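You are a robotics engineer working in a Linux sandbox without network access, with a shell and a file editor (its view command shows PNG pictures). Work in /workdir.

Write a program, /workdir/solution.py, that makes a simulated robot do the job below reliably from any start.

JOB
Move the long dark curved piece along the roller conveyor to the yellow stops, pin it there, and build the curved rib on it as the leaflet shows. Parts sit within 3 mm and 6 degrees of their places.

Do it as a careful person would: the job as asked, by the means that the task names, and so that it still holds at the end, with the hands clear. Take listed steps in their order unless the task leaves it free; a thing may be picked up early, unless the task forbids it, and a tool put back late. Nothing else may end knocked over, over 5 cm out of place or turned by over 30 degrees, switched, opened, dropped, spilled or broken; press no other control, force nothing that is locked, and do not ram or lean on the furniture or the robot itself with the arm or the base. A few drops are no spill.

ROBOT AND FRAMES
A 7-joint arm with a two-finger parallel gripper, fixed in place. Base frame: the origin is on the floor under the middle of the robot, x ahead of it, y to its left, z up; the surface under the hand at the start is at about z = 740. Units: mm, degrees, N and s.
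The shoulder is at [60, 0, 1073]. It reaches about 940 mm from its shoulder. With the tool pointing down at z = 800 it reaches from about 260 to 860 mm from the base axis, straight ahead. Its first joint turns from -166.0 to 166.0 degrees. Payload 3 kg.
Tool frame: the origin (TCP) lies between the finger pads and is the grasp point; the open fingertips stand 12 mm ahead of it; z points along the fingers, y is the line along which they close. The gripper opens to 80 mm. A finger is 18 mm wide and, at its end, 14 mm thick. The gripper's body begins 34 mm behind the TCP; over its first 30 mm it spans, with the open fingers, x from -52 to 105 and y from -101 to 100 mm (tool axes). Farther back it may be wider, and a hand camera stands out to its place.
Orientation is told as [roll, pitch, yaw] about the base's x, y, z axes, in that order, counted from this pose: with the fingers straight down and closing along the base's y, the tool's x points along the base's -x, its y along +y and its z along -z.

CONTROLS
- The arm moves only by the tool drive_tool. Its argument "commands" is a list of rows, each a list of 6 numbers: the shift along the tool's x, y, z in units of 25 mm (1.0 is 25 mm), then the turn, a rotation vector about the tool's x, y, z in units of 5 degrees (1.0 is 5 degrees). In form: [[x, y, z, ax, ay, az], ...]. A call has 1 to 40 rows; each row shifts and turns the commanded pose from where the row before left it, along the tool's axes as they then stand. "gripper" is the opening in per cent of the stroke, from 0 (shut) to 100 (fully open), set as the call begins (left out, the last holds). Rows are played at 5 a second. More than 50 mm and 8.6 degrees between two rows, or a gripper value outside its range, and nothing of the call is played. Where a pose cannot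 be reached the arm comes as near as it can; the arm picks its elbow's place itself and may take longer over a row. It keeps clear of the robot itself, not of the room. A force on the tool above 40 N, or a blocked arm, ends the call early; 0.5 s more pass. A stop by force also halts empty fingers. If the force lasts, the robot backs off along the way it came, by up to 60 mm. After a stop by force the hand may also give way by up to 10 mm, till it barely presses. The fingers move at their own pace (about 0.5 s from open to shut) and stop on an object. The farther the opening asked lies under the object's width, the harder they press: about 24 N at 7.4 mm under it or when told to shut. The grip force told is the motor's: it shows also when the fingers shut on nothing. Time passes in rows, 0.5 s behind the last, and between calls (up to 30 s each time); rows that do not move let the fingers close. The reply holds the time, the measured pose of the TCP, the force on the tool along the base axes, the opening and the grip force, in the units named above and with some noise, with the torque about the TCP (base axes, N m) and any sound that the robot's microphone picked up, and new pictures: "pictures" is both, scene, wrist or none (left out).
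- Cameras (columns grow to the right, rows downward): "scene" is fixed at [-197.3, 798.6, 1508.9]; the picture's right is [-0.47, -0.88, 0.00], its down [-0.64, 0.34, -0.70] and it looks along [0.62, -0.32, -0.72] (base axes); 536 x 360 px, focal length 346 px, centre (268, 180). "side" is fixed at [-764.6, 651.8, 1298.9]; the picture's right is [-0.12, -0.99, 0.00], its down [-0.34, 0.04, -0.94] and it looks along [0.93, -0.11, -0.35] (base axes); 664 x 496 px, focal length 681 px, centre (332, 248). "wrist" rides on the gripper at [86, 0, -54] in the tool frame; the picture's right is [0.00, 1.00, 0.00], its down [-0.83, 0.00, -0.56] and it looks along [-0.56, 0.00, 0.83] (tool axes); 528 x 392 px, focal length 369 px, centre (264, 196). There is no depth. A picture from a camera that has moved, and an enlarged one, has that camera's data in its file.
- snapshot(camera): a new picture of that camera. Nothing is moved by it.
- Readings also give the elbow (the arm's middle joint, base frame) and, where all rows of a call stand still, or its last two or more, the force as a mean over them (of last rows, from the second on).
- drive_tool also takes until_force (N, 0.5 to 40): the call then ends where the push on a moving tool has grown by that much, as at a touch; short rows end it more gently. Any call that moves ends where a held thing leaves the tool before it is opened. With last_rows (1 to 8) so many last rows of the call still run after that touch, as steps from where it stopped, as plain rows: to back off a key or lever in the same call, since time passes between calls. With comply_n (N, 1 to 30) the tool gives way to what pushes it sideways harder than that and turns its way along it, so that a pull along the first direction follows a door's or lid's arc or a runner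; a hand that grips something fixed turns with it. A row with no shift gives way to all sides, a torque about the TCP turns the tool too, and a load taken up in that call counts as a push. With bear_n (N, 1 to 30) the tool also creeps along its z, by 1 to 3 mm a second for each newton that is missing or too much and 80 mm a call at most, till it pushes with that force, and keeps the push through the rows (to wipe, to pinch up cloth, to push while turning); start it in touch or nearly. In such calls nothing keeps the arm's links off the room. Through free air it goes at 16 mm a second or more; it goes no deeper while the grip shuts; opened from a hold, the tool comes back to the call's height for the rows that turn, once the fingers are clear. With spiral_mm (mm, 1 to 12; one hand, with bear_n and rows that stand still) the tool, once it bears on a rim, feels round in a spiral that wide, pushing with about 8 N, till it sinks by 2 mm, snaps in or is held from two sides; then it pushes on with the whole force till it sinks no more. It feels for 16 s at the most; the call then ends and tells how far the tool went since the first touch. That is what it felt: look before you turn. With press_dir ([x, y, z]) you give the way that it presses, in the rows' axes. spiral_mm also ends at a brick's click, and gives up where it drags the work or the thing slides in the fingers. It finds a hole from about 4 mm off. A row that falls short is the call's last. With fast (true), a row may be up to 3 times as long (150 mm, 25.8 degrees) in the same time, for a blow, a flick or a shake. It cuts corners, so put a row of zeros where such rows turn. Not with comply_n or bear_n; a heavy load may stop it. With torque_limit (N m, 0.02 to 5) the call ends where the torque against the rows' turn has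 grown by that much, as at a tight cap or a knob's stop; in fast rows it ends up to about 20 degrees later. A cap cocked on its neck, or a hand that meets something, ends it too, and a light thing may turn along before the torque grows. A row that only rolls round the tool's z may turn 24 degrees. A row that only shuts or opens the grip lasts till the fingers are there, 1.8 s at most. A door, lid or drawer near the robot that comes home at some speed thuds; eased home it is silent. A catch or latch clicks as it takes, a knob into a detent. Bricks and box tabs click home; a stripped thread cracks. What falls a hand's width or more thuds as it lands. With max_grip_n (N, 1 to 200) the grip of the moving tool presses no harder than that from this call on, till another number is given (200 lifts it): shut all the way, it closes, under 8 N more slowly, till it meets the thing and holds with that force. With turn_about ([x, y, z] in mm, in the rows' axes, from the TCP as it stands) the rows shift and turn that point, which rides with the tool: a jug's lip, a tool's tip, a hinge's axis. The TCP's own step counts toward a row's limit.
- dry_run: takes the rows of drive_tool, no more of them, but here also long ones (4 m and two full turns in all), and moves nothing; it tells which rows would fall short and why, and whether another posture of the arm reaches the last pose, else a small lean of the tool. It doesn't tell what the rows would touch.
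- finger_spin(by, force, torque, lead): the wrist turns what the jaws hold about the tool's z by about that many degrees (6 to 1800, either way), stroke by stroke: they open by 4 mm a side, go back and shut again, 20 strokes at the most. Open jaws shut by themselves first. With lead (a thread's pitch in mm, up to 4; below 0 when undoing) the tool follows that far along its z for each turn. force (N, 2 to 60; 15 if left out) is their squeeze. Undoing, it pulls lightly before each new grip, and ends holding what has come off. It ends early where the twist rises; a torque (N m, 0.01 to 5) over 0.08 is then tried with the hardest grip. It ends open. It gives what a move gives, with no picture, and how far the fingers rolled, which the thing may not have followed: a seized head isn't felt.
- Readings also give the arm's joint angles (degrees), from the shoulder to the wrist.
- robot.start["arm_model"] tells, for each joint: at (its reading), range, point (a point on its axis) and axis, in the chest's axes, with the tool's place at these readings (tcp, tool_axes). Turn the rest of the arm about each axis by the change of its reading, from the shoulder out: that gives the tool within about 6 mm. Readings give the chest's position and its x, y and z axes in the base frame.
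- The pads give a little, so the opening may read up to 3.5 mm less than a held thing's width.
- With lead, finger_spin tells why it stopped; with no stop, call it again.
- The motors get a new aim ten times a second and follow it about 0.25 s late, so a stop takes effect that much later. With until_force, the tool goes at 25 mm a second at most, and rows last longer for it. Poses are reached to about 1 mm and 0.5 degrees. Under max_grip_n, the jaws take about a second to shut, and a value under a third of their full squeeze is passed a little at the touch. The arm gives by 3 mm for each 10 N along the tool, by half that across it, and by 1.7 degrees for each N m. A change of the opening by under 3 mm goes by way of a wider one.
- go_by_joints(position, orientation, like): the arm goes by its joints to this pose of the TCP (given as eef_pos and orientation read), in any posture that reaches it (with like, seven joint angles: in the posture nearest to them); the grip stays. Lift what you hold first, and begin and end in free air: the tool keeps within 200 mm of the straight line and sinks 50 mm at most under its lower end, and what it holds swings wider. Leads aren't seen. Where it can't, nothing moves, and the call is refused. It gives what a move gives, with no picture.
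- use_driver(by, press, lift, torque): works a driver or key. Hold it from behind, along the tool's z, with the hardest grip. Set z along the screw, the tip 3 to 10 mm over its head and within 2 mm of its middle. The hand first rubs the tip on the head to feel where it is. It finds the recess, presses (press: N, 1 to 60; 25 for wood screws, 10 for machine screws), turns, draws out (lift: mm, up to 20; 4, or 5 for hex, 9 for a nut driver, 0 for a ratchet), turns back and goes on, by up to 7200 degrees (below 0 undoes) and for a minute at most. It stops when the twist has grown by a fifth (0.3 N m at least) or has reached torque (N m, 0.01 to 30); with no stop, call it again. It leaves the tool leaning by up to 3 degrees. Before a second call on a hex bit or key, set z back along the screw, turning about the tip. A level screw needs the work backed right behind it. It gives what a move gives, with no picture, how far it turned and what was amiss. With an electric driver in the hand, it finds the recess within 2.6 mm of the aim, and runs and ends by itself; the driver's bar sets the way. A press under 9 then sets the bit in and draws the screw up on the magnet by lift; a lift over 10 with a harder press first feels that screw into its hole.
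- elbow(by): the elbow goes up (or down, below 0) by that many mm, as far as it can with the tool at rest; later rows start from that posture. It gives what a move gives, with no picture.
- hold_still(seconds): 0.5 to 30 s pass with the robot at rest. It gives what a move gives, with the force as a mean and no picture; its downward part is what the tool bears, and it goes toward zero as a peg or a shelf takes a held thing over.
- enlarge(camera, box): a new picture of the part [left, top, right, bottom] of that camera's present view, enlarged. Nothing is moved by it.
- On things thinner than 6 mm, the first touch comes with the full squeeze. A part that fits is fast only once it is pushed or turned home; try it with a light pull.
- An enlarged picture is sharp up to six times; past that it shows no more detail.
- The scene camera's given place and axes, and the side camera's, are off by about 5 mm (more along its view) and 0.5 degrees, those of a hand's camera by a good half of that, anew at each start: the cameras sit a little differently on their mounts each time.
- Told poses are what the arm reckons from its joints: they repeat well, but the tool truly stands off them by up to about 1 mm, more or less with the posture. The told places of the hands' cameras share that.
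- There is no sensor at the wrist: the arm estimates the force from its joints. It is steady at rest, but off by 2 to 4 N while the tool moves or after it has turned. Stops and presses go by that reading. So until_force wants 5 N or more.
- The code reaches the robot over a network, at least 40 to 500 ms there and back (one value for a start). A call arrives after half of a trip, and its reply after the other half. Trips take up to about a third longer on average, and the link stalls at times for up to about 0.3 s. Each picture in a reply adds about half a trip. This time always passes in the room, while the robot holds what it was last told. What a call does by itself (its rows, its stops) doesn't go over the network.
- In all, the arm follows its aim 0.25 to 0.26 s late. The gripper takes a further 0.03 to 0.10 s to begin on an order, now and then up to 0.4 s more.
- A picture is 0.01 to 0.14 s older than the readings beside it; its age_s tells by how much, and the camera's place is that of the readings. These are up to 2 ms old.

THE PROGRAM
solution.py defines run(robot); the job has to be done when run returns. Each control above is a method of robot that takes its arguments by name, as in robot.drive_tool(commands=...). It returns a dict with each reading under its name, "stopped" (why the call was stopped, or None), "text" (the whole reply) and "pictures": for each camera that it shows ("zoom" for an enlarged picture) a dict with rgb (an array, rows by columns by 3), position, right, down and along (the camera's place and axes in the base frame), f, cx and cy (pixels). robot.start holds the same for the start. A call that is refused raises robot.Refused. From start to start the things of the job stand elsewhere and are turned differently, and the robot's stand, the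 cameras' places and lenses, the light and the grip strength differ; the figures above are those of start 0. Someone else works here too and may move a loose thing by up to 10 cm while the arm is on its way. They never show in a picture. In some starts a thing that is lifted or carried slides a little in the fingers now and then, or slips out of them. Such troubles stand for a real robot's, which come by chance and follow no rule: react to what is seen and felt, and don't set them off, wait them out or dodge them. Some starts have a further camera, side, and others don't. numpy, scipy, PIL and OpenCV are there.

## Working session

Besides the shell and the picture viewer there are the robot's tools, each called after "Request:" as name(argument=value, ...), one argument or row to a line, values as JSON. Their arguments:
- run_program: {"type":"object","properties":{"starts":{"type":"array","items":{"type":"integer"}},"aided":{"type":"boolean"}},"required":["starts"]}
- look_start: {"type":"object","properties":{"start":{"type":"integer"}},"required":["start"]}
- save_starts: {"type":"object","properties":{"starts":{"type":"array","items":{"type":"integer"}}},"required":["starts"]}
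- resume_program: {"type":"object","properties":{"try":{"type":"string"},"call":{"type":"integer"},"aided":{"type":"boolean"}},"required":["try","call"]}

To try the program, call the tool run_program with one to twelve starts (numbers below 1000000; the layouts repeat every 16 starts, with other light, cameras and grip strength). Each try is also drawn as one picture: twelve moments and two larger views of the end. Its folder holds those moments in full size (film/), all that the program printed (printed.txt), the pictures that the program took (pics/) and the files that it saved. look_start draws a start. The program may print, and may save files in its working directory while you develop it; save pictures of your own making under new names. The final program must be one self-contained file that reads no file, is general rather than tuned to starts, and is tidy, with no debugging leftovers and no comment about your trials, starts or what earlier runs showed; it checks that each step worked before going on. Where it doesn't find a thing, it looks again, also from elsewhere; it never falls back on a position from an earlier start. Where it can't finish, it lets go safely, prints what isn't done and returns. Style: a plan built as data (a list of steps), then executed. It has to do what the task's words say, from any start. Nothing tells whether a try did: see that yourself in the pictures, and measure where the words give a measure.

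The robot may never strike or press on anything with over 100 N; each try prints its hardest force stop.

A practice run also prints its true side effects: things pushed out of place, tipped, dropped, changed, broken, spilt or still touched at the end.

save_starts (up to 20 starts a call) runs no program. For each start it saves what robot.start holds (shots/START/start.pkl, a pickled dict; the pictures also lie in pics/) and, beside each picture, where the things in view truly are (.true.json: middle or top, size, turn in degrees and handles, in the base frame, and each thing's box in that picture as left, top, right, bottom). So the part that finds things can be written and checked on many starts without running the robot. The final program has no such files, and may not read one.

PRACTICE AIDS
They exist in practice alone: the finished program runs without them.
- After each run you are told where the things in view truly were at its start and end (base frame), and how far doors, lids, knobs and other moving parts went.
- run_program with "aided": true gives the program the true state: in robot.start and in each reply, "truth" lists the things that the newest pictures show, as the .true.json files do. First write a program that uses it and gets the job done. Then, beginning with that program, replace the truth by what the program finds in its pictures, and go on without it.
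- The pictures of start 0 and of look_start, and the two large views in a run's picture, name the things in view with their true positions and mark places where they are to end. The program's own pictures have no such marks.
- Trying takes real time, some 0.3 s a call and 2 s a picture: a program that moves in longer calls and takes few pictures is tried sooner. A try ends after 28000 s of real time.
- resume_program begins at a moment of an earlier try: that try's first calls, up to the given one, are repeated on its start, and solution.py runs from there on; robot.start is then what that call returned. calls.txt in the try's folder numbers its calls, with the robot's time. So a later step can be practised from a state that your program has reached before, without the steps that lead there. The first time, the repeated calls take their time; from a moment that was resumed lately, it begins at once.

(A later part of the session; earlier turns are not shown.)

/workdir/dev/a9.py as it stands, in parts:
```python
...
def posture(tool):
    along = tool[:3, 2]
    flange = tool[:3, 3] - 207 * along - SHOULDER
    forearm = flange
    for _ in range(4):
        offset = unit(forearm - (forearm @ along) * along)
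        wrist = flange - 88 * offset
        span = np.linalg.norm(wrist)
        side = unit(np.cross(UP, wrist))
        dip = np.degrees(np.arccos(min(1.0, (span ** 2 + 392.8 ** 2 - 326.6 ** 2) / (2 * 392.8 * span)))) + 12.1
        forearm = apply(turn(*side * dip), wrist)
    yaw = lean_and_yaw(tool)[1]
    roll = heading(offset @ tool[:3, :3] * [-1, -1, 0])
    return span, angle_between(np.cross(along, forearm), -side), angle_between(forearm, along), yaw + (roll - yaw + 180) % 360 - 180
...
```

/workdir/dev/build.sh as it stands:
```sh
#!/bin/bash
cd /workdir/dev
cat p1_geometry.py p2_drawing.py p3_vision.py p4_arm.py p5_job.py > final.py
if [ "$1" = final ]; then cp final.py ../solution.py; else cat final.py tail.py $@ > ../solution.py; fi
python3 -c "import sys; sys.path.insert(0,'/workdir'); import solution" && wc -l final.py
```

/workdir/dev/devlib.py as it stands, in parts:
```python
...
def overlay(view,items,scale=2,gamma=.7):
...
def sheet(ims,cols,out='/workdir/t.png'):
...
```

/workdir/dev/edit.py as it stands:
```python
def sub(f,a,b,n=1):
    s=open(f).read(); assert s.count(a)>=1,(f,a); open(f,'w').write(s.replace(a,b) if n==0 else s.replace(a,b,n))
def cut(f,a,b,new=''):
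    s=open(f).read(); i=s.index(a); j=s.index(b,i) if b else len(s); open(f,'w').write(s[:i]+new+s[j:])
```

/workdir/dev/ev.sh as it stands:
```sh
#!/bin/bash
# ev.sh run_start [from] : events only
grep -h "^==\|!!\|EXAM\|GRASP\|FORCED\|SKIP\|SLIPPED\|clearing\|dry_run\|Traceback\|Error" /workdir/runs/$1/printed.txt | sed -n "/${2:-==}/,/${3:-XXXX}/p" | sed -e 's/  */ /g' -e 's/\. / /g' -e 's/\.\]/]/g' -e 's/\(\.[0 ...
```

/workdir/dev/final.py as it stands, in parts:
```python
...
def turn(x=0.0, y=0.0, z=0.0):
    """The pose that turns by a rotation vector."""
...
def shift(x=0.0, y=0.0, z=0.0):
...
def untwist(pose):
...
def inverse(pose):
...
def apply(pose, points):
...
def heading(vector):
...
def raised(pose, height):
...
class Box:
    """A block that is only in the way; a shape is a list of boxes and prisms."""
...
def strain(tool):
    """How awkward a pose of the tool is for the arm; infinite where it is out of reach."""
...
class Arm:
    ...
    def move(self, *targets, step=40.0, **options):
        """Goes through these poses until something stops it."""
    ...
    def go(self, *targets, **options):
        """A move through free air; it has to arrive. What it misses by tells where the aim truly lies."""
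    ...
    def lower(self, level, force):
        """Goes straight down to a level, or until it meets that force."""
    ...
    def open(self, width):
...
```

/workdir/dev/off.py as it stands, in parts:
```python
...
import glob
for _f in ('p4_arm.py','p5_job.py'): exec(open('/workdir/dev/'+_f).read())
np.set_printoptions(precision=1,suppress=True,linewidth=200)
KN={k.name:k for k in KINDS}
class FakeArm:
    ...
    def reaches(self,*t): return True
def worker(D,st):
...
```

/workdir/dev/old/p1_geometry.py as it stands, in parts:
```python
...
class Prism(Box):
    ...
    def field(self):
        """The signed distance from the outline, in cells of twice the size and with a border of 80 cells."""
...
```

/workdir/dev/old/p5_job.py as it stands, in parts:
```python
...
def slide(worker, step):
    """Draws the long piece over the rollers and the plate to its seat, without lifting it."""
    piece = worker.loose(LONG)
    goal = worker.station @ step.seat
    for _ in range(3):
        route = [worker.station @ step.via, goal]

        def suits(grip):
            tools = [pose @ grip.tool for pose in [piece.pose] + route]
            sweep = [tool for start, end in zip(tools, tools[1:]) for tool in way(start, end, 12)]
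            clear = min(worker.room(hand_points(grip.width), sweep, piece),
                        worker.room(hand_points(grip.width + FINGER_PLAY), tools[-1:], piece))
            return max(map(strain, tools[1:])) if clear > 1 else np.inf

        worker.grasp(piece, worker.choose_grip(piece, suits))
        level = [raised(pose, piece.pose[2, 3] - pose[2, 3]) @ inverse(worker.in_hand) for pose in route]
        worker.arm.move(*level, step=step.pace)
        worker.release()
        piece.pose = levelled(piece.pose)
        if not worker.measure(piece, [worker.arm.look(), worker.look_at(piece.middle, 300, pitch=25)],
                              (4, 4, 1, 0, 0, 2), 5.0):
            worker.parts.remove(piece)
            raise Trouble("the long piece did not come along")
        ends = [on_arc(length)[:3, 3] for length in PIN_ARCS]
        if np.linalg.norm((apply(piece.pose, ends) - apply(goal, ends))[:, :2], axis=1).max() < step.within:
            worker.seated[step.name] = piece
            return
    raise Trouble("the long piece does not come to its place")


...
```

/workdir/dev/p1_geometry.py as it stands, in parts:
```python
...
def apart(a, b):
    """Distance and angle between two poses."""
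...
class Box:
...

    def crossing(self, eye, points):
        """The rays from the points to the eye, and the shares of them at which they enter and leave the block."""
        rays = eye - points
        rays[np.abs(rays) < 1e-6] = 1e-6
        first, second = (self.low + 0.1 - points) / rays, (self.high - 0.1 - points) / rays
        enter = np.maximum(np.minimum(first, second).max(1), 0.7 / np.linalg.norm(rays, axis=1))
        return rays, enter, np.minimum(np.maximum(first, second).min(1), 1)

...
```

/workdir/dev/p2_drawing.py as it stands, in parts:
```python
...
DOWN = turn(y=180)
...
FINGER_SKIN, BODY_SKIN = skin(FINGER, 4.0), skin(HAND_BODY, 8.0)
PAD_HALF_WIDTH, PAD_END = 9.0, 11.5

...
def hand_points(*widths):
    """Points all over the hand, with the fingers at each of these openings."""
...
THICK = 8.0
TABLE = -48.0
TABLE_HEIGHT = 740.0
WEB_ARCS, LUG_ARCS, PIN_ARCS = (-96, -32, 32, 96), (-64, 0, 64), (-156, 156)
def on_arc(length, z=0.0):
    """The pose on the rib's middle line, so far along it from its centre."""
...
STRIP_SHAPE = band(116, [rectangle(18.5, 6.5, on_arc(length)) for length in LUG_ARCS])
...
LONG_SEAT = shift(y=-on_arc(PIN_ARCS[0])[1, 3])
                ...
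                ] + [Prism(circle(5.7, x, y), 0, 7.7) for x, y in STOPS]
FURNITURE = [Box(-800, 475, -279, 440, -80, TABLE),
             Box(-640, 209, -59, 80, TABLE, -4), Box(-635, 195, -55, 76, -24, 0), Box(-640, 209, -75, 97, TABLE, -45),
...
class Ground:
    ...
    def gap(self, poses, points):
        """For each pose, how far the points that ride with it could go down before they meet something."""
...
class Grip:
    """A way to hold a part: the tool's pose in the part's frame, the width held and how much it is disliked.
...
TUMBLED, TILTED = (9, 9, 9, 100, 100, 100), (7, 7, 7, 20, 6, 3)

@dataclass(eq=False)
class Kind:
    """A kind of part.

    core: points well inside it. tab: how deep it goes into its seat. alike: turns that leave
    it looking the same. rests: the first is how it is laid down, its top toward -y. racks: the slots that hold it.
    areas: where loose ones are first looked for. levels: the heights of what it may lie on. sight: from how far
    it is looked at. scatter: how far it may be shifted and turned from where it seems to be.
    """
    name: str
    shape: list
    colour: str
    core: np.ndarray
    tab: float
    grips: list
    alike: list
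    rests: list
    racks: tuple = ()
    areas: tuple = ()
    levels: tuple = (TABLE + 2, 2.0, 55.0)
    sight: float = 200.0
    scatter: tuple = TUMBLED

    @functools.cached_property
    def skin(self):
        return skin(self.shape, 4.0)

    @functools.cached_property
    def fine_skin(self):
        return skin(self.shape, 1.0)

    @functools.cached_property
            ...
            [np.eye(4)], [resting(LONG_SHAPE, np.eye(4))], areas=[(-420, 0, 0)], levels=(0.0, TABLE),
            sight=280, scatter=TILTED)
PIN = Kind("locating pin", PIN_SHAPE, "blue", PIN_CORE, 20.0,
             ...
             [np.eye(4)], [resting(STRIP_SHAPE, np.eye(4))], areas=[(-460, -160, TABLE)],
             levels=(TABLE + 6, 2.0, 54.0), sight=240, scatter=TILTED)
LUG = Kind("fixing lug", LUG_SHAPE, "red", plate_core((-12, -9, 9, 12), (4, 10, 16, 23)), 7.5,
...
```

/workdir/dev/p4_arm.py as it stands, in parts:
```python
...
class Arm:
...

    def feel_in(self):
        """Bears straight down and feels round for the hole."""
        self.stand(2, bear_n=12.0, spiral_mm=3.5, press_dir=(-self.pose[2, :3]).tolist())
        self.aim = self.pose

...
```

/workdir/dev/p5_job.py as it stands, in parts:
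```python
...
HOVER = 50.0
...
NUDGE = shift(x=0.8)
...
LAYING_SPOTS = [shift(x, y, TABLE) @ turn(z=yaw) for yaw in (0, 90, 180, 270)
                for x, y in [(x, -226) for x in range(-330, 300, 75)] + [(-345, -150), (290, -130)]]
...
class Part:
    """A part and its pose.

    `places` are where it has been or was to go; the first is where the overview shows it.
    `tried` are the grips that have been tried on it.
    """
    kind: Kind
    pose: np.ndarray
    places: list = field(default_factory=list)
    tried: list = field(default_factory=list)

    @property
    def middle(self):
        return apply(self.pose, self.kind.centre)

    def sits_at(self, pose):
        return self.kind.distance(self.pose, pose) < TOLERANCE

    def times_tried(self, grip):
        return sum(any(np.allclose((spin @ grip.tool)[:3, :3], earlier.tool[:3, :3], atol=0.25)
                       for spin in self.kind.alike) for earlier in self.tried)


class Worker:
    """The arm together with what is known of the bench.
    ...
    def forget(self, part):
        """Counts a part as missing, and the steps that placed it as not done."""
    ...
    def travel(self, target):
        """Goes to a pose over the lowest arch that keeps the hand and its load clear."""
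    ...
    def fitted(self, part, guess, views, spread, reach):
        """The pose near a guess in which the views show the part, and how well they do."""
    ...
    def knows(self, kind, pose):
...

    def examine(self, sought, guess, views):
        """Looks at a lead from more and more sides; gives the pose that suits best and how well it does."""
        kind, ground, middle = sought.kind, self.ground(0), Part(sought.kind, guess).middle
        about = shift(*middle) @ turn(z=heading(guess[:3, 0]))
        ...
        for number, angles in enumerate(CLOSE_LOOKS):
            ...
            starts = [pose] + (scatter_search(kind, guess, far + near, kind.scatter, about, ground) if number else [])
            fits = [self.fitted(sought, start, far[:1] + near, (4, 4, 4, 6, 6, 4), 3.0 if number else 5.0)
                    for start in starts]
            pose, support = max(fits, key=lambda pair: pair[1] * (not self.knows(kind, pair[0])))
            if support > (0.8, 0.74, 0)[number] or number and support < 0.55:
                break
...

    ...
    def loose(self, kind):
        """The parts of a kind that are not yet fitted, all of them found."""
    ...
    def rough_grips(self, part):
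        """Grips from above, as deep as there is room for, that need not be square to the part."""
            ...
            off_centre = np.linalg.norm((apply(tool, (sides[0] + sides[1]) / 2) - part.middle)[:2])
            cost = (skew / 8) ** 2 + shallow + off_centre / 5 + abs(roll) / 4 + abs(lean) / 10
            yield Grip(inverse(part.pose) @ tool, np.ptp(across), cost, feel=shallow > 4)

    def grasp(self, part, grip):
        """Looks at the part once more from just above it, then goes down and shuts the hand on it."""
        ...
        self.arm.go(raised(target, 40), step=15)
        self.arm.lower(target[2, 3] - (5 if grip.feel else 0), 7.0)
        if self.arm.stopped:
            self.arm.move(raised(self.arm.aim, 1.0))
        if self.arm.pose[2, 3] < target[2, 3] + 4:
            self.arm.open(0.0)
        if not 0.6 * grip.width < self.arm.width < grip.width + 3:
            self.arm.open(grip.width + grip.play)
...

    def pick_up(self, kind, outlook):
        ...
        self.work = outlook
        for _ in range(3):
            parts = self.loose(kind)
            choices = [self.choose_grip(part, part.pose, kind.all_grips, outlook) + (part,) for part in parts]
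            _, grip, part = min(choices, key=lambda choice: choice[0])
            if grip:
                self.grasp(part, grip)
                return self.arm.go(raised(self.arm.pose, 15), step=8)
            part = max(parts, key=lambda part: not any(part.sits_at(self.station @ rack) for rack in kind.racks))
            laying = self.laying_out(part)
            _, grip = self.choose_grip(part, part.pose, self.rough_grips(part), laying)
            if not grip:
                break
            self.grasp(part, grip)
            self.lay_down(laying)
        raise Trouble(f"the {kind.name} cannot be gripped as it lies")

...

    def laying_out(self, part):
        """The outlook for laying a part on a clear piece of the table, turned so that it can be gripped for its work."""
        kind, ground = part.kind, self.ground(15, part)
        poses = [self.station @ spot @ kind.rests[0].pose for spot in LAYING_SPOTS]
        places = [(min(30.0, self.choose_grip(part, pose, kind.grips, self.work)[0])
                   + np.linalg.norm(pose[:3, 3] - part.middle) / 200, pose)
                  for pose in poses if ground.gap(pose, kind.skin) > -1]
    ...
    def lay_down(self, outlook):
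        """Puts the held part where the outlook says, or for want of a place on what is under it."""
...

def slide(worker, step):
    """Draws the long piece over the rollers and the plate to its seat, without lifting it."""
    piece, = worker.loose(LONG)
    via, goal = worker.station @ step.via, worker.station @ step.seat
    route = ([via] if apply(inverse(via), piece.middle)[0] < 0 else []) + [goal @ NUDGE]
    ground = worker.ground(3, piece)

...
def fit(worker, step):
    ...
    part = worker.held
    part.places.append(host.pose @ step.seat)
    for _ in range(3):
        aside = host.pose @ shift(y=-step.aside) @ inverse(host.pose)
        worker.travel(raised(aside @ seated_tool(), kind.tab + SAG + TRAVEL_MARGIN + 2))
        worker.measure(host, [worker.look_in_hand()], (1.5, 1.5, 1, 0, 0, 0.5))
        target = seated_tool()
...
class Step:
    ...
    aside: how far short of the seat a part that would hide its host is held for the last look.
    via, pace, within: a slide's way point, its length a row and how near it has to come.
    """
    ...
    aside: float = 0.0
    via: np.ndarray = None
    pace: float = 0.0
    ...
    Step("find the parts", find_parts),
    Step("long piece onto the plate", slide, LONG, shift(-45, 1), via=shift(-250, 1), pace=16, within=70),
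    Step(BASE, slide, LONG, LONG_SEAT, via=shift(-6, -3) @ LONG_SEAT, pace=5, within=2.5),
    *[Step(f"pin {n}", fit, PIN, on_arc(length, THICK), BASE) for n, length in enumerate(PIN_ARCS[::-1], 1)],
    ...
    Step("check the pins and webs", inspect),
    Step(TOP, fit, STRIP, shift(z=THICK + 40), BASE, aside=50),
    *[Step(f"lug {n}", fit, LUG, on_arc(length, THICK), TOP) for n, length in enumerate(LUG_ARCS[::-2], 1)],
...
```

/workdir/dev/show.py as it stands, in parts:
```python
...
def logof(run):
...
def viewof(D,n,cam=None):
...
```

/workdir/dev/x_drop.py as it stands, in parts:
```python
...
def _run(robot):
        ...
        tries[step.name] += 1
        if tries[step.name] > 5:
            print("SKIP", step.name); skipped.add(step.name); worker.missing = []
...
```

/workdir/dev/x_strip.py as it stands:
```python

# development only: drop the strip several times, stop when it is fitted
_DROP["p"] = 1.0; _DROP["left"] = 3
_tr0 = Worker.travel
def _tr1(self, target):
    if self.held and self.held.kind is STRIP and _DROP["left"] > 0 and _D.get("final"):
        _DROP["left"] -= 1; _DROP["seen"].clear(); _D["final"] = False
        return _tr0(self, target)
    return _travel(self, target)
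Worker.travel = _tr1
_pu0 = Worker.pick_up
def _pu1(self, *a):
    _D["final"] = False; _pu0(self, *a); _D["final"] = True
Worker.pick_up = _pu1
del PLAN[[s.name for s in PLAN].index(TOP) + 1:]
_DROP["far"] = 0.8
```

View /workdir/t.png

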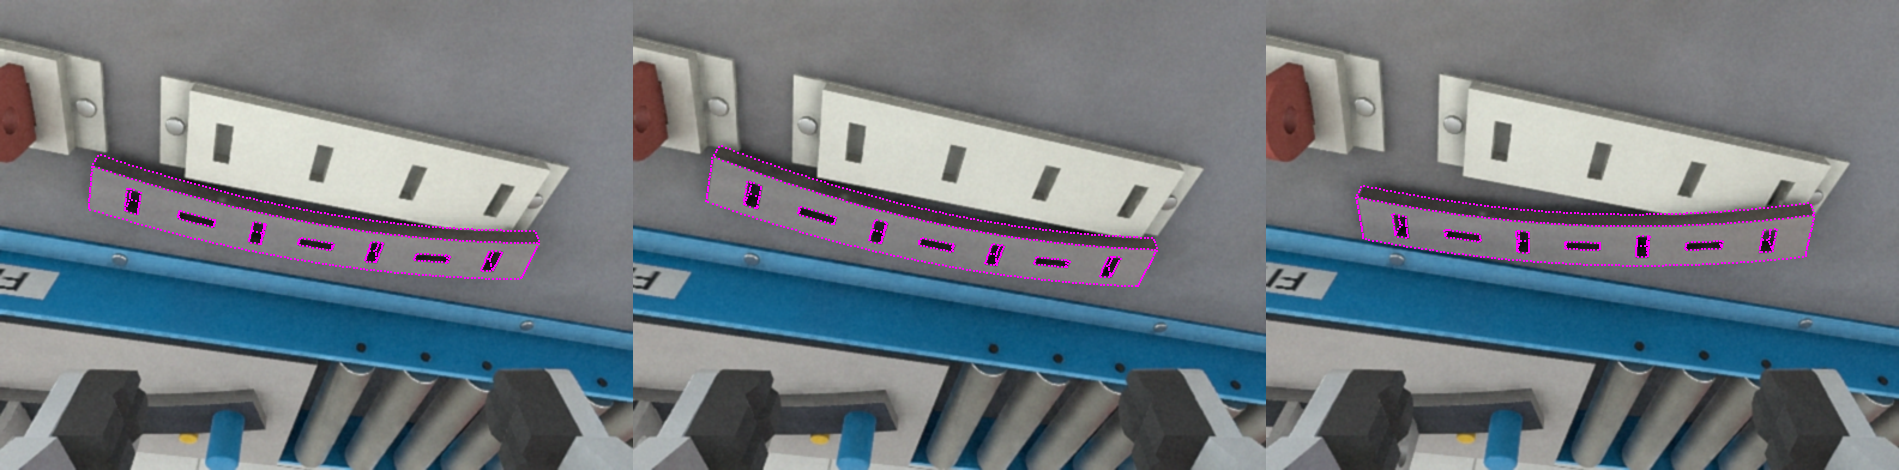

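```bash
cd /workdir/dev; python3 - <<'E'
from edit import *
f='p5_job.py'
sub(f,'''

@dataclass(eq=False)
class Part:''','''# Directions in the station's frame in which a part is pushed to give it room, and how far.
PUSHES = [(-90, 50), (180, 70), (0, 70), (90, 25)]
POOR_GRIP = 13.0


@dataclass(eq=False)
class Part:''')
sub(f,'the grips that have been tried on it.','the grips that have been tried on it; `pushes` counts the pushes.')
sub(f,'''    tried: list = field(default_factory=list)
''','''    tried: list = field(default_factory=list)
    pushes: int = 0
''')
sub(f,'''            cost = (skew / 8) ** 2 + shallow + off_centre / 5 + abs(roll) / 4 + abs(lean) / 10
            yield Grip(inverse(part.pose) @ tool, np.ptp(across), cost, feel=shallow > 4)
''','''            cost = ((skew / 8) ** 2 + shallow + off_centre / 6 + abs(roll) / 4 + abs(lean) / 10
                    + max(0.0, np.ptp(across) - 42) / 6)
            grip = Grip(inverse(part.pose) @ tool, np.ptp(across), cost, feel=shallow > 4)
            if cost + 2 * part.times_tried(grip) < POOR_GRIP + part.pushes:
                yield grip
''')
sub(f,'if not 0.6 * grip.width < self.arm.width < grip.width + 3:','if self.arm.stopped or not 0.6 * grip.width < self.arm.width < grip.width + 3:')
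sub(f,'''        for _ in range(3):
            parts = self.loose(kind)''','''        for _ in range(4):
            parts = self.loose(kind)''')
sub(f,'''            if not grip:
                break
            self.grasp(part, grip)
            self.lay_down(laying)
''','''            if grip:
                self.grasp(part, grip)
                self.lay_down(laying)
            else:
                self.push(part)
''')
sub(f,'''    def laying_out(''','''    def push_path(self, part, angle, length):
        """The poses of the shut hand on the longest clear push of a part in that direction."""
        ground, hand = self.ground(2, part), hand_points(0.0)
        frame = shift(*part.middle) @ turn(z=heading(self.station[:3, 0]) + angle)
        lane = apply(inverse(frame) @ part.pose, part.kind.fine_skin)
        lane = lane[np.abs(lane[:, 1]) < PAD_HALF_WIDTH]
        rear = lane[lane[:, 0] < lane[:, 0].min() + 3]
        paths = [[]]
        for yaw, half in ((0, PAD_HALF_WIDTH), (180, PAD_HALF_WIDTH), (90, FINGER_END), (270, FINGER_END)):
            start = shift(rear[:, 0].min() - half - 4, 0, rear[:, 2].min() + PAD_END) @ turn(z=yaw) @ DOWN
            start = raised(start, max(0.0, 1.5 - ground.gap(frame @ start, hand)))
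            path = [frame @ shift(x) @ start for x in range(0, length, 4)]
            path = list(itertools.takewhile(lambda tool: ground.gap(tool, hand) > 1 and strain(tool) < np.inf, path))
            if start[2, 3] - PAD_END < rear[:, 2].max() - 2 and ground.gap(frame, np.array([[length + 50, 0, 0]])) < 150:
                paths.append(path)
        return max(paths, key=lambda path: 0 if len(path) < 5 else 100 + len(path) - strain(path[0]))

    def push(self, part):
        """Shifts a part that offers no good grip with the shut fingers, each time in another direction."""
        for _ in PUSHES:
            path = self.push_path(part, *PUSHES[part.pushes % len(PUSHES)])
            part.pushes += 1
            if path and self.arm.reaches(raised(path[0], HOVER), path[0], path[-1]):
                self.travel(raised(path[0], HOVER))
                self.arm.open(0.0)
                self.arm.lower(path[0][2, 3], 7.0)
                self.arm.move(raised(self.arm.aim, 1.0), raised(path[-1], 1.0), step=4, until_force=10.0)
                part.pose = self.arm.pose @ inverse(path[0]) @ part.pose
                self.forget(part)
                return self.arm.go(raised(self.arm.pose, HOVER), step=20)

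    def laying_out(''')
sub(f,'''        poses = [self.station @ spot @ kind.rests[0].pose for spot in LAYING_SPOTS]
''','''        poses = [self.station @ spot @ kind.rests[0].pose for spot in LAYING_SPOTS
                 if apply(spot @ kind.rests[0].pose, kind.skin)[:, 1].min() > TABLE_EDGE + 10]
''')
f='p2_drawing.py'
sub(f,'PAD_HALF_WIDTH, PAD_END = 9.0, 11.5','PAD_HALF_WIDTH, PAD_END, FINGER_END = 9.0, 11.5, 14.0')
sub(f,'TABLE = -48.0\n','TABLE, TABLE_EDGE = -48.0, -279.0\n')
sub(f,'Box(-800, 475, -279, 440','Box(-800, 475, TABLE_EDGE, 440')
E
cat > a12.py <<'E'
from off import *
import time
D=logof(sys.argv[1])
for k in map(int,sys.argv[2:]):
    e=D['exams'][k]; w=worker(D,e['state']); part=Part(KN[e['kind']],e['out'][0]); w.parts.append(part)
    t=time.time(); G=sorted(w.rough_grips(part),key=lambda g:g.cost); print(k,len(G),[(round(g.cost,1),round(g.width)) for g in G[:4]],round(time.time()-t,1))
    for a,l in PUSHES:
        p=w.push_path(part,a,l); print('  push',a,len(p),p and (untwist(inverse(w.station)@p[0]@DOWN)))
E
python3 a12.py 029_start7 1 2 4; python3 a12.py 028_start9 8 10 11 14 | grep -v push
```

```text
1 0 [] 0.9
  push -90 12 [-181.5  -81.4  -32.     0.     0.    90. ]
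  push 180 18 [ -44.7 -114.9  -35.     0.     0.    90. ]
  push 0 18 [-313.5 -114.9  -29.9    0.     0.   180. ]
  push 90 7 [-181.5 -143.1  -24.5    0.     0.    90. ]
2 0 [] 0.8
  push -90 12 [-175.5  -79.6  -32.     0.     0.    90. ]
  push 180 18 [ -38.3 -112.9  -35.     0.     0.    90. ]
  push 0 18 [-307.5 -112.9  -30.5    0.     0.   180. ]
  push 90 7 [-175.5 -140.6  -24.5    0.     0.    90. ]
4 0 [] 0.8
  push -90 13 [-175.2  -77.   -32.     0.     0.    90. ]
  push 180 18 [ -42.5 -112.3  -32.2    0.     0.    90. ]
  push 0 18 [-288.7 -112.3  -26.9    0.     0.    90. ]
  push 90 7 [-175.2 -142.3  -24.5    0.     0.    90. ]
8 294 [(np.float64(6.0), 48), (np.float64(6.0), 48), (np.float64(6.6), 54), (np.float64(6.6), 54)] 1.5
10 36 [(np.float64(7.0), 41), (np.float64(7.2), 41), (np.float64(8.2), 41), (np.float64(8.2), 41)] 0.9
11 158 [(np.float64(8.4), 41), (np.float64(8.4), 41), (np.float64(8.4), 41), (np.float64(8.4), 40)] 0.8
14 21 [(np.float64(10.1), 55), (np.float64(10.7), 51), (np.float64(10.7), 57), (np.float64(11.0), 55)] 0.8
```

```bash
cd /workdir/dev; python3 - <<'E'
from edit import *
f='p5_job.py'
sub(f,'''        self.arm.lower(target[2, 3] - (5 if grip.feel else 0), 7.0)
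        if self.arm.stopped:
            self.arm.move(raised(self.arm.aim, 1.0))
''','''        self.arm.skim(target[2, 3] - (5 if grip.feel else 0))
''')
sub(f,'''                self.arm.lower(path[0][2, 3], 7.0)
                self.arm.move(raised(self.arm.aim, 1.0), raised(path[-1], 1.0), step=4, until_force=10.0)
''','''                self.arm.skim(path[0][2, 3])
                self.arm.move(path[-1] @ inverse(path[0]) @ self.arm.aim, step=4, until_force=10.0)
''')
sub('p4_arm.py','''    def feel_in''','''    def skim(self, level):
        """Goes straight down to a level, or to just above what it touches first."""
        self.lower(level, 7.0)
        if self.stopped:
            self.move(raised(self.aim, 1.0))

    def feel_in''')
E
python3 res.py 029_start7 "short strip" 2; sed -i 's/tries\[step.name\] > 5/tries[step.name] > _DROP.get("most", 5)/' x_drop.py; echo '_DROP["most"] = 10' >> x_strip.py; cat >> tail.py <<'E'
_push = Worker.push
def _ps(self, part):
    print("   GRASP-PUSH", part.kind.name, part.pushes); return _push(self, part)
Worker.push = _ps
E
./build.sh x_drop.py x_res.py x_strip.py; sed -n '228,231p' ../runs/029_start7/calls.txt; wc -l ../runs/029_start7/calls.txt; head -2 ../runs/029_start7/calls.txt
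```

```text
call 229
1580 final.py
228 413.7 s drive_tool
229 415.4 s drive_tool
230 418.9 s drive_tool
231 420.6 s drive_tool
416 ../runs/029_start7/calls.txt
1 0.2 s dry_run
2 2.5 s drive_tool
```

Request:
resume_program(
  try="029_start7",
  call=229,
  aided=true,
)

```text
start 7: the program ran to its end; ended at 1741 s after 893 calls; force stops 0; side effects: none; picture: runs/030_start7/film.png
truly, at the start (base frame, mm): long dark curved piece middle [257.0, 730.0, 792.0], turned -45.0 degrees; short curved strip middle [94.0, 604.0, 753.0], turned -37.0 degrees; web plate middle [262.0, 501.0, 771.0], turned 45.0 degrees; web plate middle [295.0, 469.0, 771.0], turned 45.0 degrees; web plate middle [327.0, 436.0, 771.0], turned 45.0 degrees; web plate middle [360.0, 404.0, 771.0], turned 45.0 degrees; fixing lug middle [420.0, 344.0, 764.0], turned 45.0 degrees; lifting eye middle [453.0, 311.0, 773.0], turned 45.0 degrees; fixing lug middle [485.0, 279.0, 764.0], turned 45.0 degrees; locating pin middle [668.0, 164.0, 764.0], turned 81.0 degrees; locating pin middle [409.0, 275.0, 764.0], turned 149.0 degrees; conveyor roller middle [414.0, 590.0, 776.0], turned to 0.0 degrees (shut 0.0, open 360.0); conveyor roller middle [385.0, 619.0, 776.0], turned to 0.0 degrees (shut 0.0, open 360.0); conveyor roller middle [357.0, 647.0, 776.0], turned to 0.0 degrees (shut 0.0, open 360.0); conveyor roller middle [329.0, 675.0, 776.0], turned to -0.0 degrees (shut 0.0, open 360.0); conveyor roller middle [301.0, 704.0, 776.0], turned to -0.0 degrees (shut 0.0, open 360.0)
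truly, at the end (base frame, mm): long dark curved piece middle [569.0, 434.0, 792.0], turned -45.0 degrees; short curved strip middle [598.0, 264.0, 747.0], turned 141.0 degrees; web plate middle [641.0, 371.0, 816.0], turned 33.0 degrees; web plate middle [602.0, 422.0, 816.0], turned 41.0 degrees; web plate middle [557.0, 467.0, 816.0], turned 49.0 degrees; web plate middle [506.0, 505.0, 816.0], turned 57.0 degrees; fixing lug middle [420.0, 344.0, 764.0], turned 45.0 degrees; lifting eye middle [453.0, 311.0, 773.0], turned 45.0 degrees; fixing lug middle [485.0, 279.0, 764.0], turned 45.0 degrees; locating pin middle [453.0, 535.0, 800.0], turned 130.0 degrees; locating pin middle [670.0, 319.0, 800.0], turned 129.0 degrees
truly, parts that move: conveyor roller turns from 0 (shut) to 360 (open) degrees: 0 at the start, 0 to 1288.1 on the way, 1288.1 at the end; conveyor roller turns from 0 (shut) to 360 (open) degrees: 0 at the start, 0 to 610.1 on the way, 610.1 at the end; conveyor roller turns from 0 (shut) to 360 (open) degrees: 0 at the start, 0 to 678 on the way, 678 at the end; conveyor roller turns from 0 (shut) to 360 (open) degrees: -0 at the start, -0 to 812 on the way, 812 at the end; conveyor roller turns from 0 (shut) to 360 (open) degrees: -0 at the start, -0 to 775.8 on the way, 775.8 at the end; conveyor roller turns from 0 (shut) to 360 (open) degrees: 544.2 at the start, 544.2 to 544.2 on the way, 544.2 at the end; conveyor roller turns from 0 (shut) to 360 (open) degrees: 740.4 at the start, 740.4 to 740.4 on the way, 740.4 at the end; conveyor roller turns from 0 (shut) to 360 (open) degrees: 366.4 at the start, 366.4 to 366.4 on the way, 366.4 at the end
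                                                                                                                                                                                                                                                                                                                                                                                                                                                                                                                                                                                                                                                                                                                                                                                                                                                                                                                                                                                                                                                                                                                                                                                                                                                                                                                                                                                                                                                                                                                                                                                                                                                                                                                                                                                                                                                                                                                                                                                                                                                                                                 .
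SLIPS ['short strip', 'short strip', 'short strip', 'short strip', 'short strip'] TROUBLES ['short strip: the fingers did not close on the short curved strip', 'short strip: the short curved strip cannot be gripped as it lies', 'short strip: the fingers did not close on the short curved strip', 'short strip: the fingers did not close on the short curved strip', 'short strip: the fingers did not close on the short curved strip'] LEFT ['short strip'] cpu 245 calls 523 views 191
```

```bash
cd /workdir/dev; ./ev.sh 030_start7 | grep -v "^==\|trouble: the part has" | sed 's/short curved strip//' | cut -c1-130; python3 - <<'E'
from off import *
D=logof('030_start7')
ims=[]
for k in (1,4,5,len(D['exams'])-1):
    e=D['exams'][k]; v=viewof(D,e['views'][0]); ims.append(overlay(v,[(STRIP_SHAPE,e['out'][0],[])],.9,.85))
sheet(ims,4)
E
```

```text
 EXAM#0  guess [-181 -113 -44] -> [-182 -113 -44 -13 1 3] tilt 13 sup 0.9 views 1 true err 0.9 tilt 13
 GRASP-PUSH  0
 EXAM#1  guess [-181 -124 -44] -> [-180 -124 -41 -19 1 6] tilt 19 sup 0.9 views 3 true err 0.4 tilt 19
 GRASP-PUSH  1
 EXAM#2  guess [-197 -117 -42] -> [-197 -117 -43 -17 0 3] tilt 17 sup 0.9 views 3 true err 0.8 tilt 17
 GRASP-PUSH  2
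 EXAM#3  guess [-166 -117 -42] -> [-170 -116 -43 -14 1 1] tilt 14 sup 0.9 views 1 true err 0.7 tilt 14
 GRASP  at [-169.8 -115.7 -43.2 -14.0 1.1 1.3] grip [-103.4 -40.2 10.3 27.1 -23.0 86.7] w 16.4 cost 16.0 play 14.0 feel True
!! trouble: the fingers did not close on the 
 EXAM#4  guess [-168 -107 -46] -> [-169 -107 -47 -3 -0 -3] tilt 3 sup 0.9 views 1 true err 1.0 tilt 3
 GRASP-PUSH  3
 EXAM#5  guess [-169 -112 -46] -> [-169 -112 -46 -4 -0 -3] tilt 4 sup 0.8 views 1 true err 0.4 tilt 3
 GRASP-PUSH  5
 EXAM#6  guess [-231 -100 -46] -> [-232 -101 -49 0 0 -1] tilt 0 sup 0.9 views 1 true err 1.0 tilt 0
 GRASP-PUSH  6
 EXAM#7  guess [-181 -103 -46] -> [-181 -103 -48 -0 0 -4] tilt 0 sup 0.9 views 1 true err 1.3 tilt 0
 GRASP-PUSH  7
!! trouble: the  cannot be gripped as it lies
 EXAM#8  guess [-182 -108 -46] -> [-183 -109 -48 -0 0 -1] tilt 0 sup 0.8 views 1 true err 0.6 tilt 0
 GRASP-PUSH  9
 EXAM#9  guess [-245 -111 -46] -> [-246 -112 -48 0 0 4] tilt 0 sup 0.8 views 1 true err 0.7 tilt 0
 GRASP  at [-245.6 -111.6 -48 -0 0 3.6] grip [-43.1 -2.9 15.5 0 -0 146.3] w 58.1 cost 22.7 play 7.0 feel True
 c217 t945 [-300.4 -130.5 11.8] SLIPPED stopped in row 6: th
 EXAM#10  guess [-245 -111 -48] -> [-253 -116 -47 -4 0 6] tilt 4 sup 0.8 views 3 true err 0.9 tilt 4
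 GRASP-PUSH  10
 EXAM#11  guess [-206 -99 -46] -> [-206 -99 -47 -3 0 10] tilt 3 sup 0.9 views 1 true err 1.1 tilt 3
 GRASP-PUSH  11
 EXAM#12  guess [-268 -105 -48] -> [-268 -106 -48 -0 0 14] tilt 0 sup 0.9 views 1 true err 0.6 tilt 0
 GRASP  at [-268.2 -105.5 -48 -0 0 13.8] grip [-36.7 -1.7 15.5 0 -0 166.1 ] w 41.7 cost 20.6 play 14.0 feel True
 c285 t1111 [-309.4 -124.4 13.8] SLIPPED stopped in row 6: th
 EXAM#13  guess [-277 -119 -45] -> [-277 -122 -42 -22 -6 27] tilt 22 sup 0.9 views 3 true err 0.2 tilt 22
 GRASP  at [-276.8 -122.4 -41.5 -21.5 -6 27.4] grip [-26.9 -6.5 15.5 24.5 -26.8 42.6 ] w 63.5 cost 24.7 play 14.0 feel True
!! trouble: the fingers did not close on the 
 EXAM#14  guess [-345 -146 -45] -> [-345 -147 -46 2 -1 35] tilt 2 sup 0.6 views 5 true err 62.6 tilt 2
 EXAM#15  guess [-343 -147 -43] -> [-345 -147 -47 2 -1 35] tilt 2 sup 0.7 views 5 true err 62.4 tilt 2
 EXAM#16  guess [-290 -115 -46] -> [-290 -114 -45 2 -0 27] tilt 2 sup 0.9 views 1 true err 1.1 tilt 2
 GRASP  at [-289.8 -114.0 -45.3 2.0 -0.3 26.7] grip [ -35.9 -1.2 13.4 -1.2 -2.8 -176.7] w 34.6 cost 13.7 play 14.0 feel True
 EXAM#17  guess [-290 -114 -46] -> [-290 -114 -46 2 -0 26] tilt 2 sup 0.9 views 1 true err 0.4 tilt 2
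 GRASP  at [-289.5 -113.7 -46.0 2.1 -0.3 26.3] grip [-35.9 -1.1 14.1 -1.9 0.8 3.6] w 34.5 cost 13.8 play 14.0 feel True
 c383 t1392 [ 182.4 -159.8 58.6] SLIPPED stopped in row 26: t
 EXAM#18  guess [ 199 -205 -34] -> [ 197 -205 -31 12 8 -73] tilt 13 sup 0.8 views 1 true err 1.0 tilt 167
 GRASP  at [ 196.9 -204.7 -31.0 11.7 8.1 -73.2] grip [ 0 0 3 -28.1 0 177.7] w 34.0 cost 2.8 play 14.0 feel False
 FORCED DROP  [ 95.2 -112.6 50.5]
 c410 t1462 [ 95.5 -112.4 51.2] SLIPPED 
 EXAM#19  guess [ 43 -94 1] -> [ 36 -90 -9 9 2 -22] tilt 10 sup 0.7 views 5 true err 62.5 tilt 170
 EXAM#20  guess [ 36 -91 -3] -> [ 36 -90 -9 9 2 -22] tilt 10 sup 0.7 views 5 true err 62.5 tilt 170
 GRASP  at [ 36.4 -90.0 -8.9 9.4 1.8 -22.3] grip [ 0 0 13.3 28.1 -0 177.7] w 34.0 cost 6.2 play 7.0 feel False
 FORCED DROP  [ 26.5 -77.1 56.1]
 c454 t1580 [ 27.4 -77.8 56.2] SLIPPED 
 EXAM#21  guess [ 79 -96 -47] -> [ 79 -96 -47 0 10 -178] tilt 7 sup 0.9 views 1 true err 0.9 tilt 6
 GRASP-PUSH  14
 EXAM#22  guess [142 -96 -46] -> [ 142 -96 -46 1 9 -174] tilt 6 sup 0.9 views 1 true err 0.6 tilt 6
 GRASP  at [ 141.6 -96.2 -46.1 0.5 8.7 -174.4] grip [-76.1 19.6 14.0 -7.4 -11.4 -80.2] w 52.9 cost 25.9 play 7.0 feel True
!! trouble: the fingers did not close on the 
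 EXAM#23  guess [141 -96 -46] -> [ 142 -97 -46 1 8 -174] tilt 6 sup 0.9 views 1 true err 0.7 tilt 5
 GRASP  at [ 141.7 -96.7 -46.0 0.5 8.4 -173.9] grip [-72.6 20.8 14.0 -7.7 -11.5 -80.7] w 31.3 cost 24.2 play 7.0 feel True
!! trouble: the fingers did not close on the 
SKIP short strip
```

View /workdir/t.png

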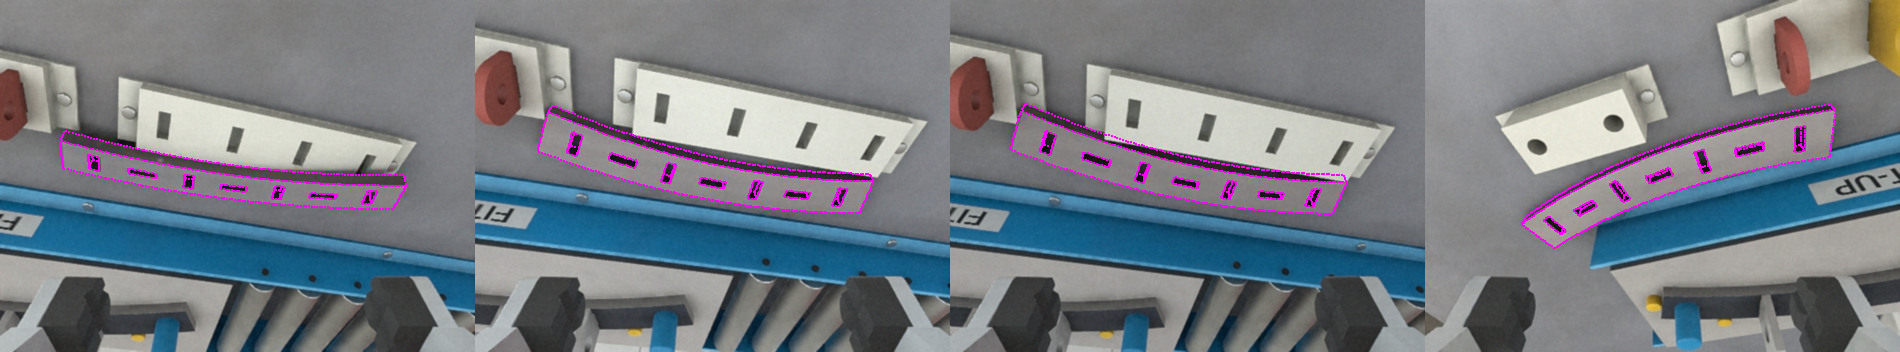

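```bash
cd /workdir/dev; python3 - <<'E'
from edit import *
f='p5_job.py'
cut(f,'# Directions in the station','POOR_GRIP','''# Directions in the station's frame in which a part is pushed to give it room, and how far; the first leads out
# of the trough between the racks and the conveyor.
PUSHES = [(0, 220), (90, 30), (-90, 50), (180, 70)]
PUSH_AREA = Box(-600, 290, -235, 130, TABLE, 100)
''')
sub(f,'`pushes` counts the pushes.','`jams` counts the pushes in a row that have failed.')
sub(f,'    pushes: int = 0','    jams: int = 0')
sub(f,'off_centre / 6','off_centre / 5')
sub(f,'POOR_GRIP + part.pushes','POOR_GRIP + part.jams')
cut(f,'    def push_path','    def laying_out','''    def push_path(self, part, angle, length):
        """The poses of the shut hand on the longest clear push of a part in that direction."""
        ground, hand = self.ground(2, part), hand_points(0.0)
        frame = shift(*part.middle) @ turn(z=heading(self.station[:3, 0]) + angle)
        cloud = apply(inverse(frame) @ part.pose, part.kind.fine_skin)
        side = cloud[cloud[:, 0] < cloud[:, 0].min() + 10, 1].mean()
        lane = cloud[np.abs(cloud[:, 1] - side) < PAD_HALF_WIDTH]
        rear = lane[lane[:, 0] < lane[:, 0].min() + 3]
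        steps = [x for x in range(0, length, 4) if PUSH_AREA.holds(apply(inverse(self.station) @ frame, [x, 0, 0]))]
        paths = [[]]
        for yaw, half in ((0, PAD_HALF_WIDTH), (180, PAD_HALF_WIDTH), (90, FINGER_END), (270, FINGER_END)):
            start = shift(rear[:, 0].min() - half - 4, side, rear[:, 2].min() + PAD_END) @ turn(z=yaw) @ DOWN
            start = raised(start, max(0.0, 1.5 - ground.gap(frame @ start, hand)))
            if steps and start[2, 3] - PAD_END < rear[:, 2].max() - 2:
                path = (frame @ shift(x) @ start for x in range(0, steps[-1], 4))
                paths.append(list(itertools.takewhile(lambda tool: ground.gap(tool, hand) > 1 and strain(tool) < 9, path)))
        return max(paths, key=lambda path: len(path) > 5 and len(path) + 10 - strain(path[0]))

    def push(self, part):
        """Shifts a part that offers no good grip with the shut fingers; after a jam in another direction."""
        for _ in PUSHES:
            path = self.push_path(part, *PUSHES[part.jams % len(PUSHES)])
            part.jams += 1
            if path and self.arm.reaches(raised(path[0], HOVER), path[0], path[-1]):
                self.travel(raised(path[0], HOVER))
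                self.arm.open(0.0)
                self.arm.skim(path[0][2, 3])
                self.arm.move(path[-1] @ inverse(path[0]) @ self.arm.aim, step=5, until_force=10.0)
                if apart(self.arm.pose, path[0])[0] > 18:
                    part.jams = 0
                part.pose = self.arm.pose @ inverse(path[0]) @ part.pose
                self.forget(part)
                return self.arm.go(raised(self.arm.pose, HOVER), step=20)

''')
sub(f,'''            fits = [self.fitted(sought, start, far[:1] + near, (4, 4, 4, 6, 6, 4), 3.0 if number else 5.0)
                    for start in starts]
            pose, support = max(fits, key=lambda pair: pair[1] * (not self.knows(kind, pair[0])))
''','''            pose, support = self.best_fit(sought, starts, far[:1] + near, 3.0 if number else 5.0)
            if kind.pitch:
                starts = [pose @ on_arc(count * kind.pitch) for count in (0, -1, 1)]
                pose, support = self.best_fit(sought, starts, far[:1] + near, 3.0)
''')
sub(f,'''    def examine(''','''    def best_fit(self, sought, guesses, views, reach):
        fits = [self.fitted(sought, guess, views, (4, 4, 4, 6, 6, 4), reach) for guess in guesses]
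        return max(fits, key=lambda pair: pair[1] * (not self.knows(sought.kind, pair[0])))

    def examine(''')
sub(f,'''        for _ in range(4):
            parts = self.loose''','''        for _ in range(6):
            parts = self.loose''')
sub(f,'''    part.places.append(host.pose @ step.seat)
''','''    part.places.append(host.pose @ step.seat)
    for via in way_points(worker, step, part):
        if arm.reaches(via @ inverse(worker.in_hand)):
            worker.travel(via @ inverse(worker.in_hand))
''')
sub(f,'''    via, goal = worker.station @ step.via, worker.station @ step.seat
    route = ([via] if apply(inverse(via), piece.middle)[0] < 0 else []) + [goal @ NUDGE]
''','''    goal = worker.station @ step.seat
    route = way_points(worker, step, piece) + [goal @ NUDGE]
''')
sub(f,'''def slide(worker''','''def way_points(worker, step, part):
    """The step's way points that still lie ahead of the part."""
    return [via for via in (worker.station @ via for via in step.vias) if apply(inverse(via), part.middle)[0] < 0]


def slide(worker''')
sub(f,"    via, pace, within: a slide's way point, its length a row and how near it has to come.","    vias: way points of the part, in the station's frame.\n    pace, within: a slide's length a row and how near it has to come.")
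sub(f,'    via: np.ndarray = None','    vias: tuple = ()')
sub(f,'via=shift(-250, 1)','vias=(shift(-250, 1),)'); sub(f,'via=shift(-6, -3) @ LONG_SEAT','vias=(shift(-6, -3) @ LONG_SEAT,)')
sub(f,'BASE, aside=50)','BASE, aside=50, vias=(shift(-330, 15, 60),))')
f='p2_drawing.py'
sub(f,'    scatter: tuple = TUMBLED\n','    scatter: tuple = TUMBLED\n    pitch: float = 0.0\n')
sub(f,'sight=280, scatter=TILTED','sight=280, scatter=TILTED, pitch=64'); sub(f,'sight=240, scatter=TILTED','sight=240, scatter=TILTED, pitch=64')
sub(f,'from where it seems to be.\n','from where it seems to be.\n    pitch: the length after which its slots repeat.\n')
sub('p1_geometry.py','    def crossing(','''    def holds(self, point):
        return np.all((self.low < point) & (point < self.high))

    def crossing(''')
sub('tail.py','part.pushes','part.jams')
E
python3 a12.py 030_start7 0 5 7 9 21 22 | cut -c1-100; ./build.sh x_drop.py x_res.py x_strip.py
```

```text
0 0 [] 0.8
  push 0 54 [-318.2 -126.   -29.2    0.     0.    90. ]
  push 90 7 [-275.3 -159.5  -23.6    0.     0.    90. ]
  push -90 12 [-162.   -81.4  -32.     0.     0.    90. ]
  push 180 17 [ -45.3 -118.5  -35.     0.     0.    90. ]
5 0 [] 0.7
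  push 0 54 [-305.2 -117.2  -35.     0.     0.    90. ]
  push 90 7 [ -73.3 -165.1  -32.     0.     0.   180. ]
  push -90 12 [-192.   -80.7  -32.     0.     0.    90. ]
  push 180 0 []
7 0 [] 0.7
  push 0 54 [-316.6 -106.5  -35.     0.     0.    90. ]
  push 90 7 [ -84.5 -159.   -32.     0.     0.   180. ]
  push -90 12 [-210.8  -71.6  -32.     0.     0.    90. ]
  push 180 17 [ -44.4 -118.8  -35.     0.     0.    90. ]
9 0 [] 0.7
  push 0 20 [-377.2 -127.3  -32.5    0.     0.   180. ]
  push 90 7 [-341.9 -161.8  -35.     0.     0.    90. ]
  push -90 12 [-218.1  -80.7  -32.     0.     0.    90. ]
  push 180 17 [-109.9 -115.7  -35.     0.     0.    90. ]
21 0 [] 0.7
  push 0 11 [-56.9 -89.9 -35.    0.    0.   90. ]
  push 90 0 []
  push -90 0 []
  push 180 17 [215.5 -82.6 -32.    0.    0.   90. ]
22 0 [] 0.7
  push 0 37 [  6.1 -95.4 -35.    0.    0.   90. ]
  push 90 0 []
  push -90 12 [238.8 -42.3 -25.    0.    0.   90. ]
  push 180 14 [278.3 -78.7 -33.6   0.    0.   90. ]
1604 final.py
```

```bash
cd /workdir/dev; python3 - <<'E'
from edit import *
f='p5_job.py'
cut(f,'        steps = [x for x in range(0, length','    def push(self','''        length = max((x for x in range(length) if PUSH_AREA.holds(apply(inverse(self.station) @ frame, [x, 0, 0]))),
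                     default=1)
        paths = [[]]
        for yaw, half in ((0, PAD_HALF_WIDTH), (180, PAD_HALF_WIDTH), (90, FINGER_END), (270, FINGER_END)):
            start = shift(rear[:, 0].min() - half - 4, side, rear[:, 2].max() - 2 + PAD_END) @ turn(z=yaw) @ DOWN
            path = [frame @ shift(x) @ start for x in range(0, length + 1, 4)]
            room = np.minimum.accumulate([ground.gap(tool, hand) - 1.2 if strain(tool) < 9 else -1 for tool in path])
            room = np.minimum(room[room > 0], np.ptp(rear[:, 2]) + 6)
            paths.append([raised(tool, -room[-1]) for tool in path[:len(room)]])
        return max(paths, key=lambda path: len(path) > 5 and len(path) + 10 - strain(path[0]))

''')
E
python3 a12.py 030_start7 0 5 9 21 22 | cut -c1-100 | grep "push 0\|push 90"; ./build.sh x_drop.py x_res.py x_strip.py
```

```text
  push 0 55 [-313.2 -126.   -24.8    0.     0.   180. ]
  push 90 8 [-275.3 -159.5  -24.8    0.     0.    90. ]
  push 0 55 [-305.2 -117.2  -35.3    0.     0.    90. ]
  push 90 8 [ -73.3 -165.1  -32.3    0.     0.   180. ]
  push 0 20 [-377.2 -127.3  -32.3    0.     0.   180. ]
  push 90 8 [-341.9 -166.8  -32.8    0.     0.   180. ]
  push 0 53 [-56.9 -89.9 -34.2   0.    0.   90. ]
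  push 90 0 []
  push 0 38 [  6.1 -95.4 -35.3   0.    0.   90. ]
  push 90 0 []
1605 final.py
```

Request:
resume_program(
  try="029_start7",
  call=229,
  aided=true,
)

```text
start 7: the program ran to its end; ended at 1048 s after 395 calls; force stops 0; side effects: none; picture: runs/031_start7/film.png
truly, at the start (base frame, mm): long dark curved piece middle [257.0, 730.0, 792.0], turned -45.0 degrees; short curved strip middle [94.0, 604.0, 753.0], turned -37.0 degrees; web plate middle [262.0, 501.0, 771.0], turned 45.0 degrees; web plate middle [295.0, 469.0, 771.0], turned 45.0 degrees; web plate middle [327.0, 436.0, 771.0], turned 45.0 degrees; web plate middle [360.0, 404.0, 771.0], turned 45.0 degrees; fixing lug middle [420.0, 344.0, 764.0], turned 45.0 degrees; lifting eye middle [453.0, 311.0, 773.0], turned 45.0 degrees; fixing lug middle [485.0, 279.0, 764.0], turned 45.0 degrees; locating pin middle [668.0, 164.0, 764.0], turned 81.0 degrees; locating pin middle [409.0, 275.0, 764.0], turned 149.0 degrees; conveyor roller middle [414.0, 590.0, 776.0], turned to 0.0 degrees (shut 0.0, open 360.0); conveyor roller middle [385.0, 619.0, 776.0], turned to 0.0 degrees (shut 0.0, open 360.0); conveyor roller middle [357.0, 647.0, 776.0], turned to 0.0 degrees (shut 0.0, open 360.0); conveyor roller middle [329.0, 675.0, 776.0], turned to -0.0 degrees (shut 0.0, open 360.0); conveyor roller middle [301.0, 704.0, 776.0], turned to -0.0 degrees (shut 0.0, open 360.0)
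truly, at the end (base frame, mm): long dark curved piece middle [569.0, 434.0, 792.0], turned -45.0 degrees; short curved strip middle [576.0, 440.0, 840.0], turned -45.0 degrees; web plate middle [641.0, 371.0, 816.0], turned 33.0 degrees; web plate middle [603.0, 422.0, 816.0], turned 41.0 degrees; web plate middle [557.0, 468.0, 816.0], turned 49.0 degrees; web plate middle [505.0, 506.0, 816.0], turned 57.0 degrees; fixing lug middle [420.0, 344.0, 764.0], turned 45.0 degrees; lifting eye middle [453.0, 311.0, 773.0], turned 45.0 degrees; fixing lug middle [485.0, 279.0, 764.0], turned 45.0 degrees; locating pin middle [453.0, 535.0, 800.0], turned 130.0 degrees; locating pin middle [670.0, 319.0, 800.0], turned 129.0 degrees; conveyor roller middle [414.0, 590.0, 776.0], turned to 1288.1 degrees (shut 0.0, open 360.0); conveyor roller middle [385.0, 619.0, 776.0], turned to 610.1 degrees (shut 0.0, open 360.0); conveyor roller middle [357.0, 647.0, 776.0], turned to 678.0 degrees (shut 0.0, open 360.0); curved rib leaflet middle [577.0, 772.0, 873.0], turned -48.0 degrees; conveyor roller middle [329.0, 675.0, 776.0], turned to 812.0 degrees (shut 0.0, open 360.0)
truly, parts that move: conveyor roller turns from 0 (shut) to 360 (open) degrees: 0 at the start, 0 to 1288.1 on the way, 1288.1 at the end; conveyor roller turns from 0 (shut) to 360 (open) degrees: 0 at the start, 0 to 610.1 on the way, 610.1 at the end; conveyor roller turns from 0 (shut) to 360 (open) degrees: 0 at the start, 0 to 678 on the way, 678 at the end; conveyor roller turns from 0 (shut) to 360 (open) degrees: -0 at the start, -0 to 812 on the way, 812 at the end; conveyor roller turns from 0 (shut) to 360 (open) degrees: -0 at the start, -0 to 775.8 on the way, 775.8 at the end; conveyor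 roller turns from 0 (shut) to 360 (open) degrees: 195.4 at the start, 195.4 to 195.4 on the way, 195.4 at the end; conveyor roller turns from 0 (shut) to 360 (open) degrees: 45.6 at the start, 45.6 to 45.6 on the way, 45.6 at the end; conveyor roller turns from 0 (shut) to 360 (open) degrees: 366.4 at the start, 366.4 to 366.4 on the way, 366.4 at the end
7 -0.25 -0.04 -0.08 -0.14  0.13]
.                                                                                                                                                                                                                                                                                                                                                                                                                                                                                                                                                                                                                                                                                                                                                                                                                                                                                                                                                                                                                                                                                                                                                                                                                                                                                                                                                                                                                                                                                                                                                                                                                                                                                                                                                                                                                                                                                                                                                                                                                                                                                       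                                                                                                                                                                                                                                                                                                     .
SLIPS ['short strip', 'short strip', 'short strip'] TROUBLES ['short strip: the short curved strip cannot be gripped as it lies'] LEFT [] cpu 80 calls 264 views 92
```

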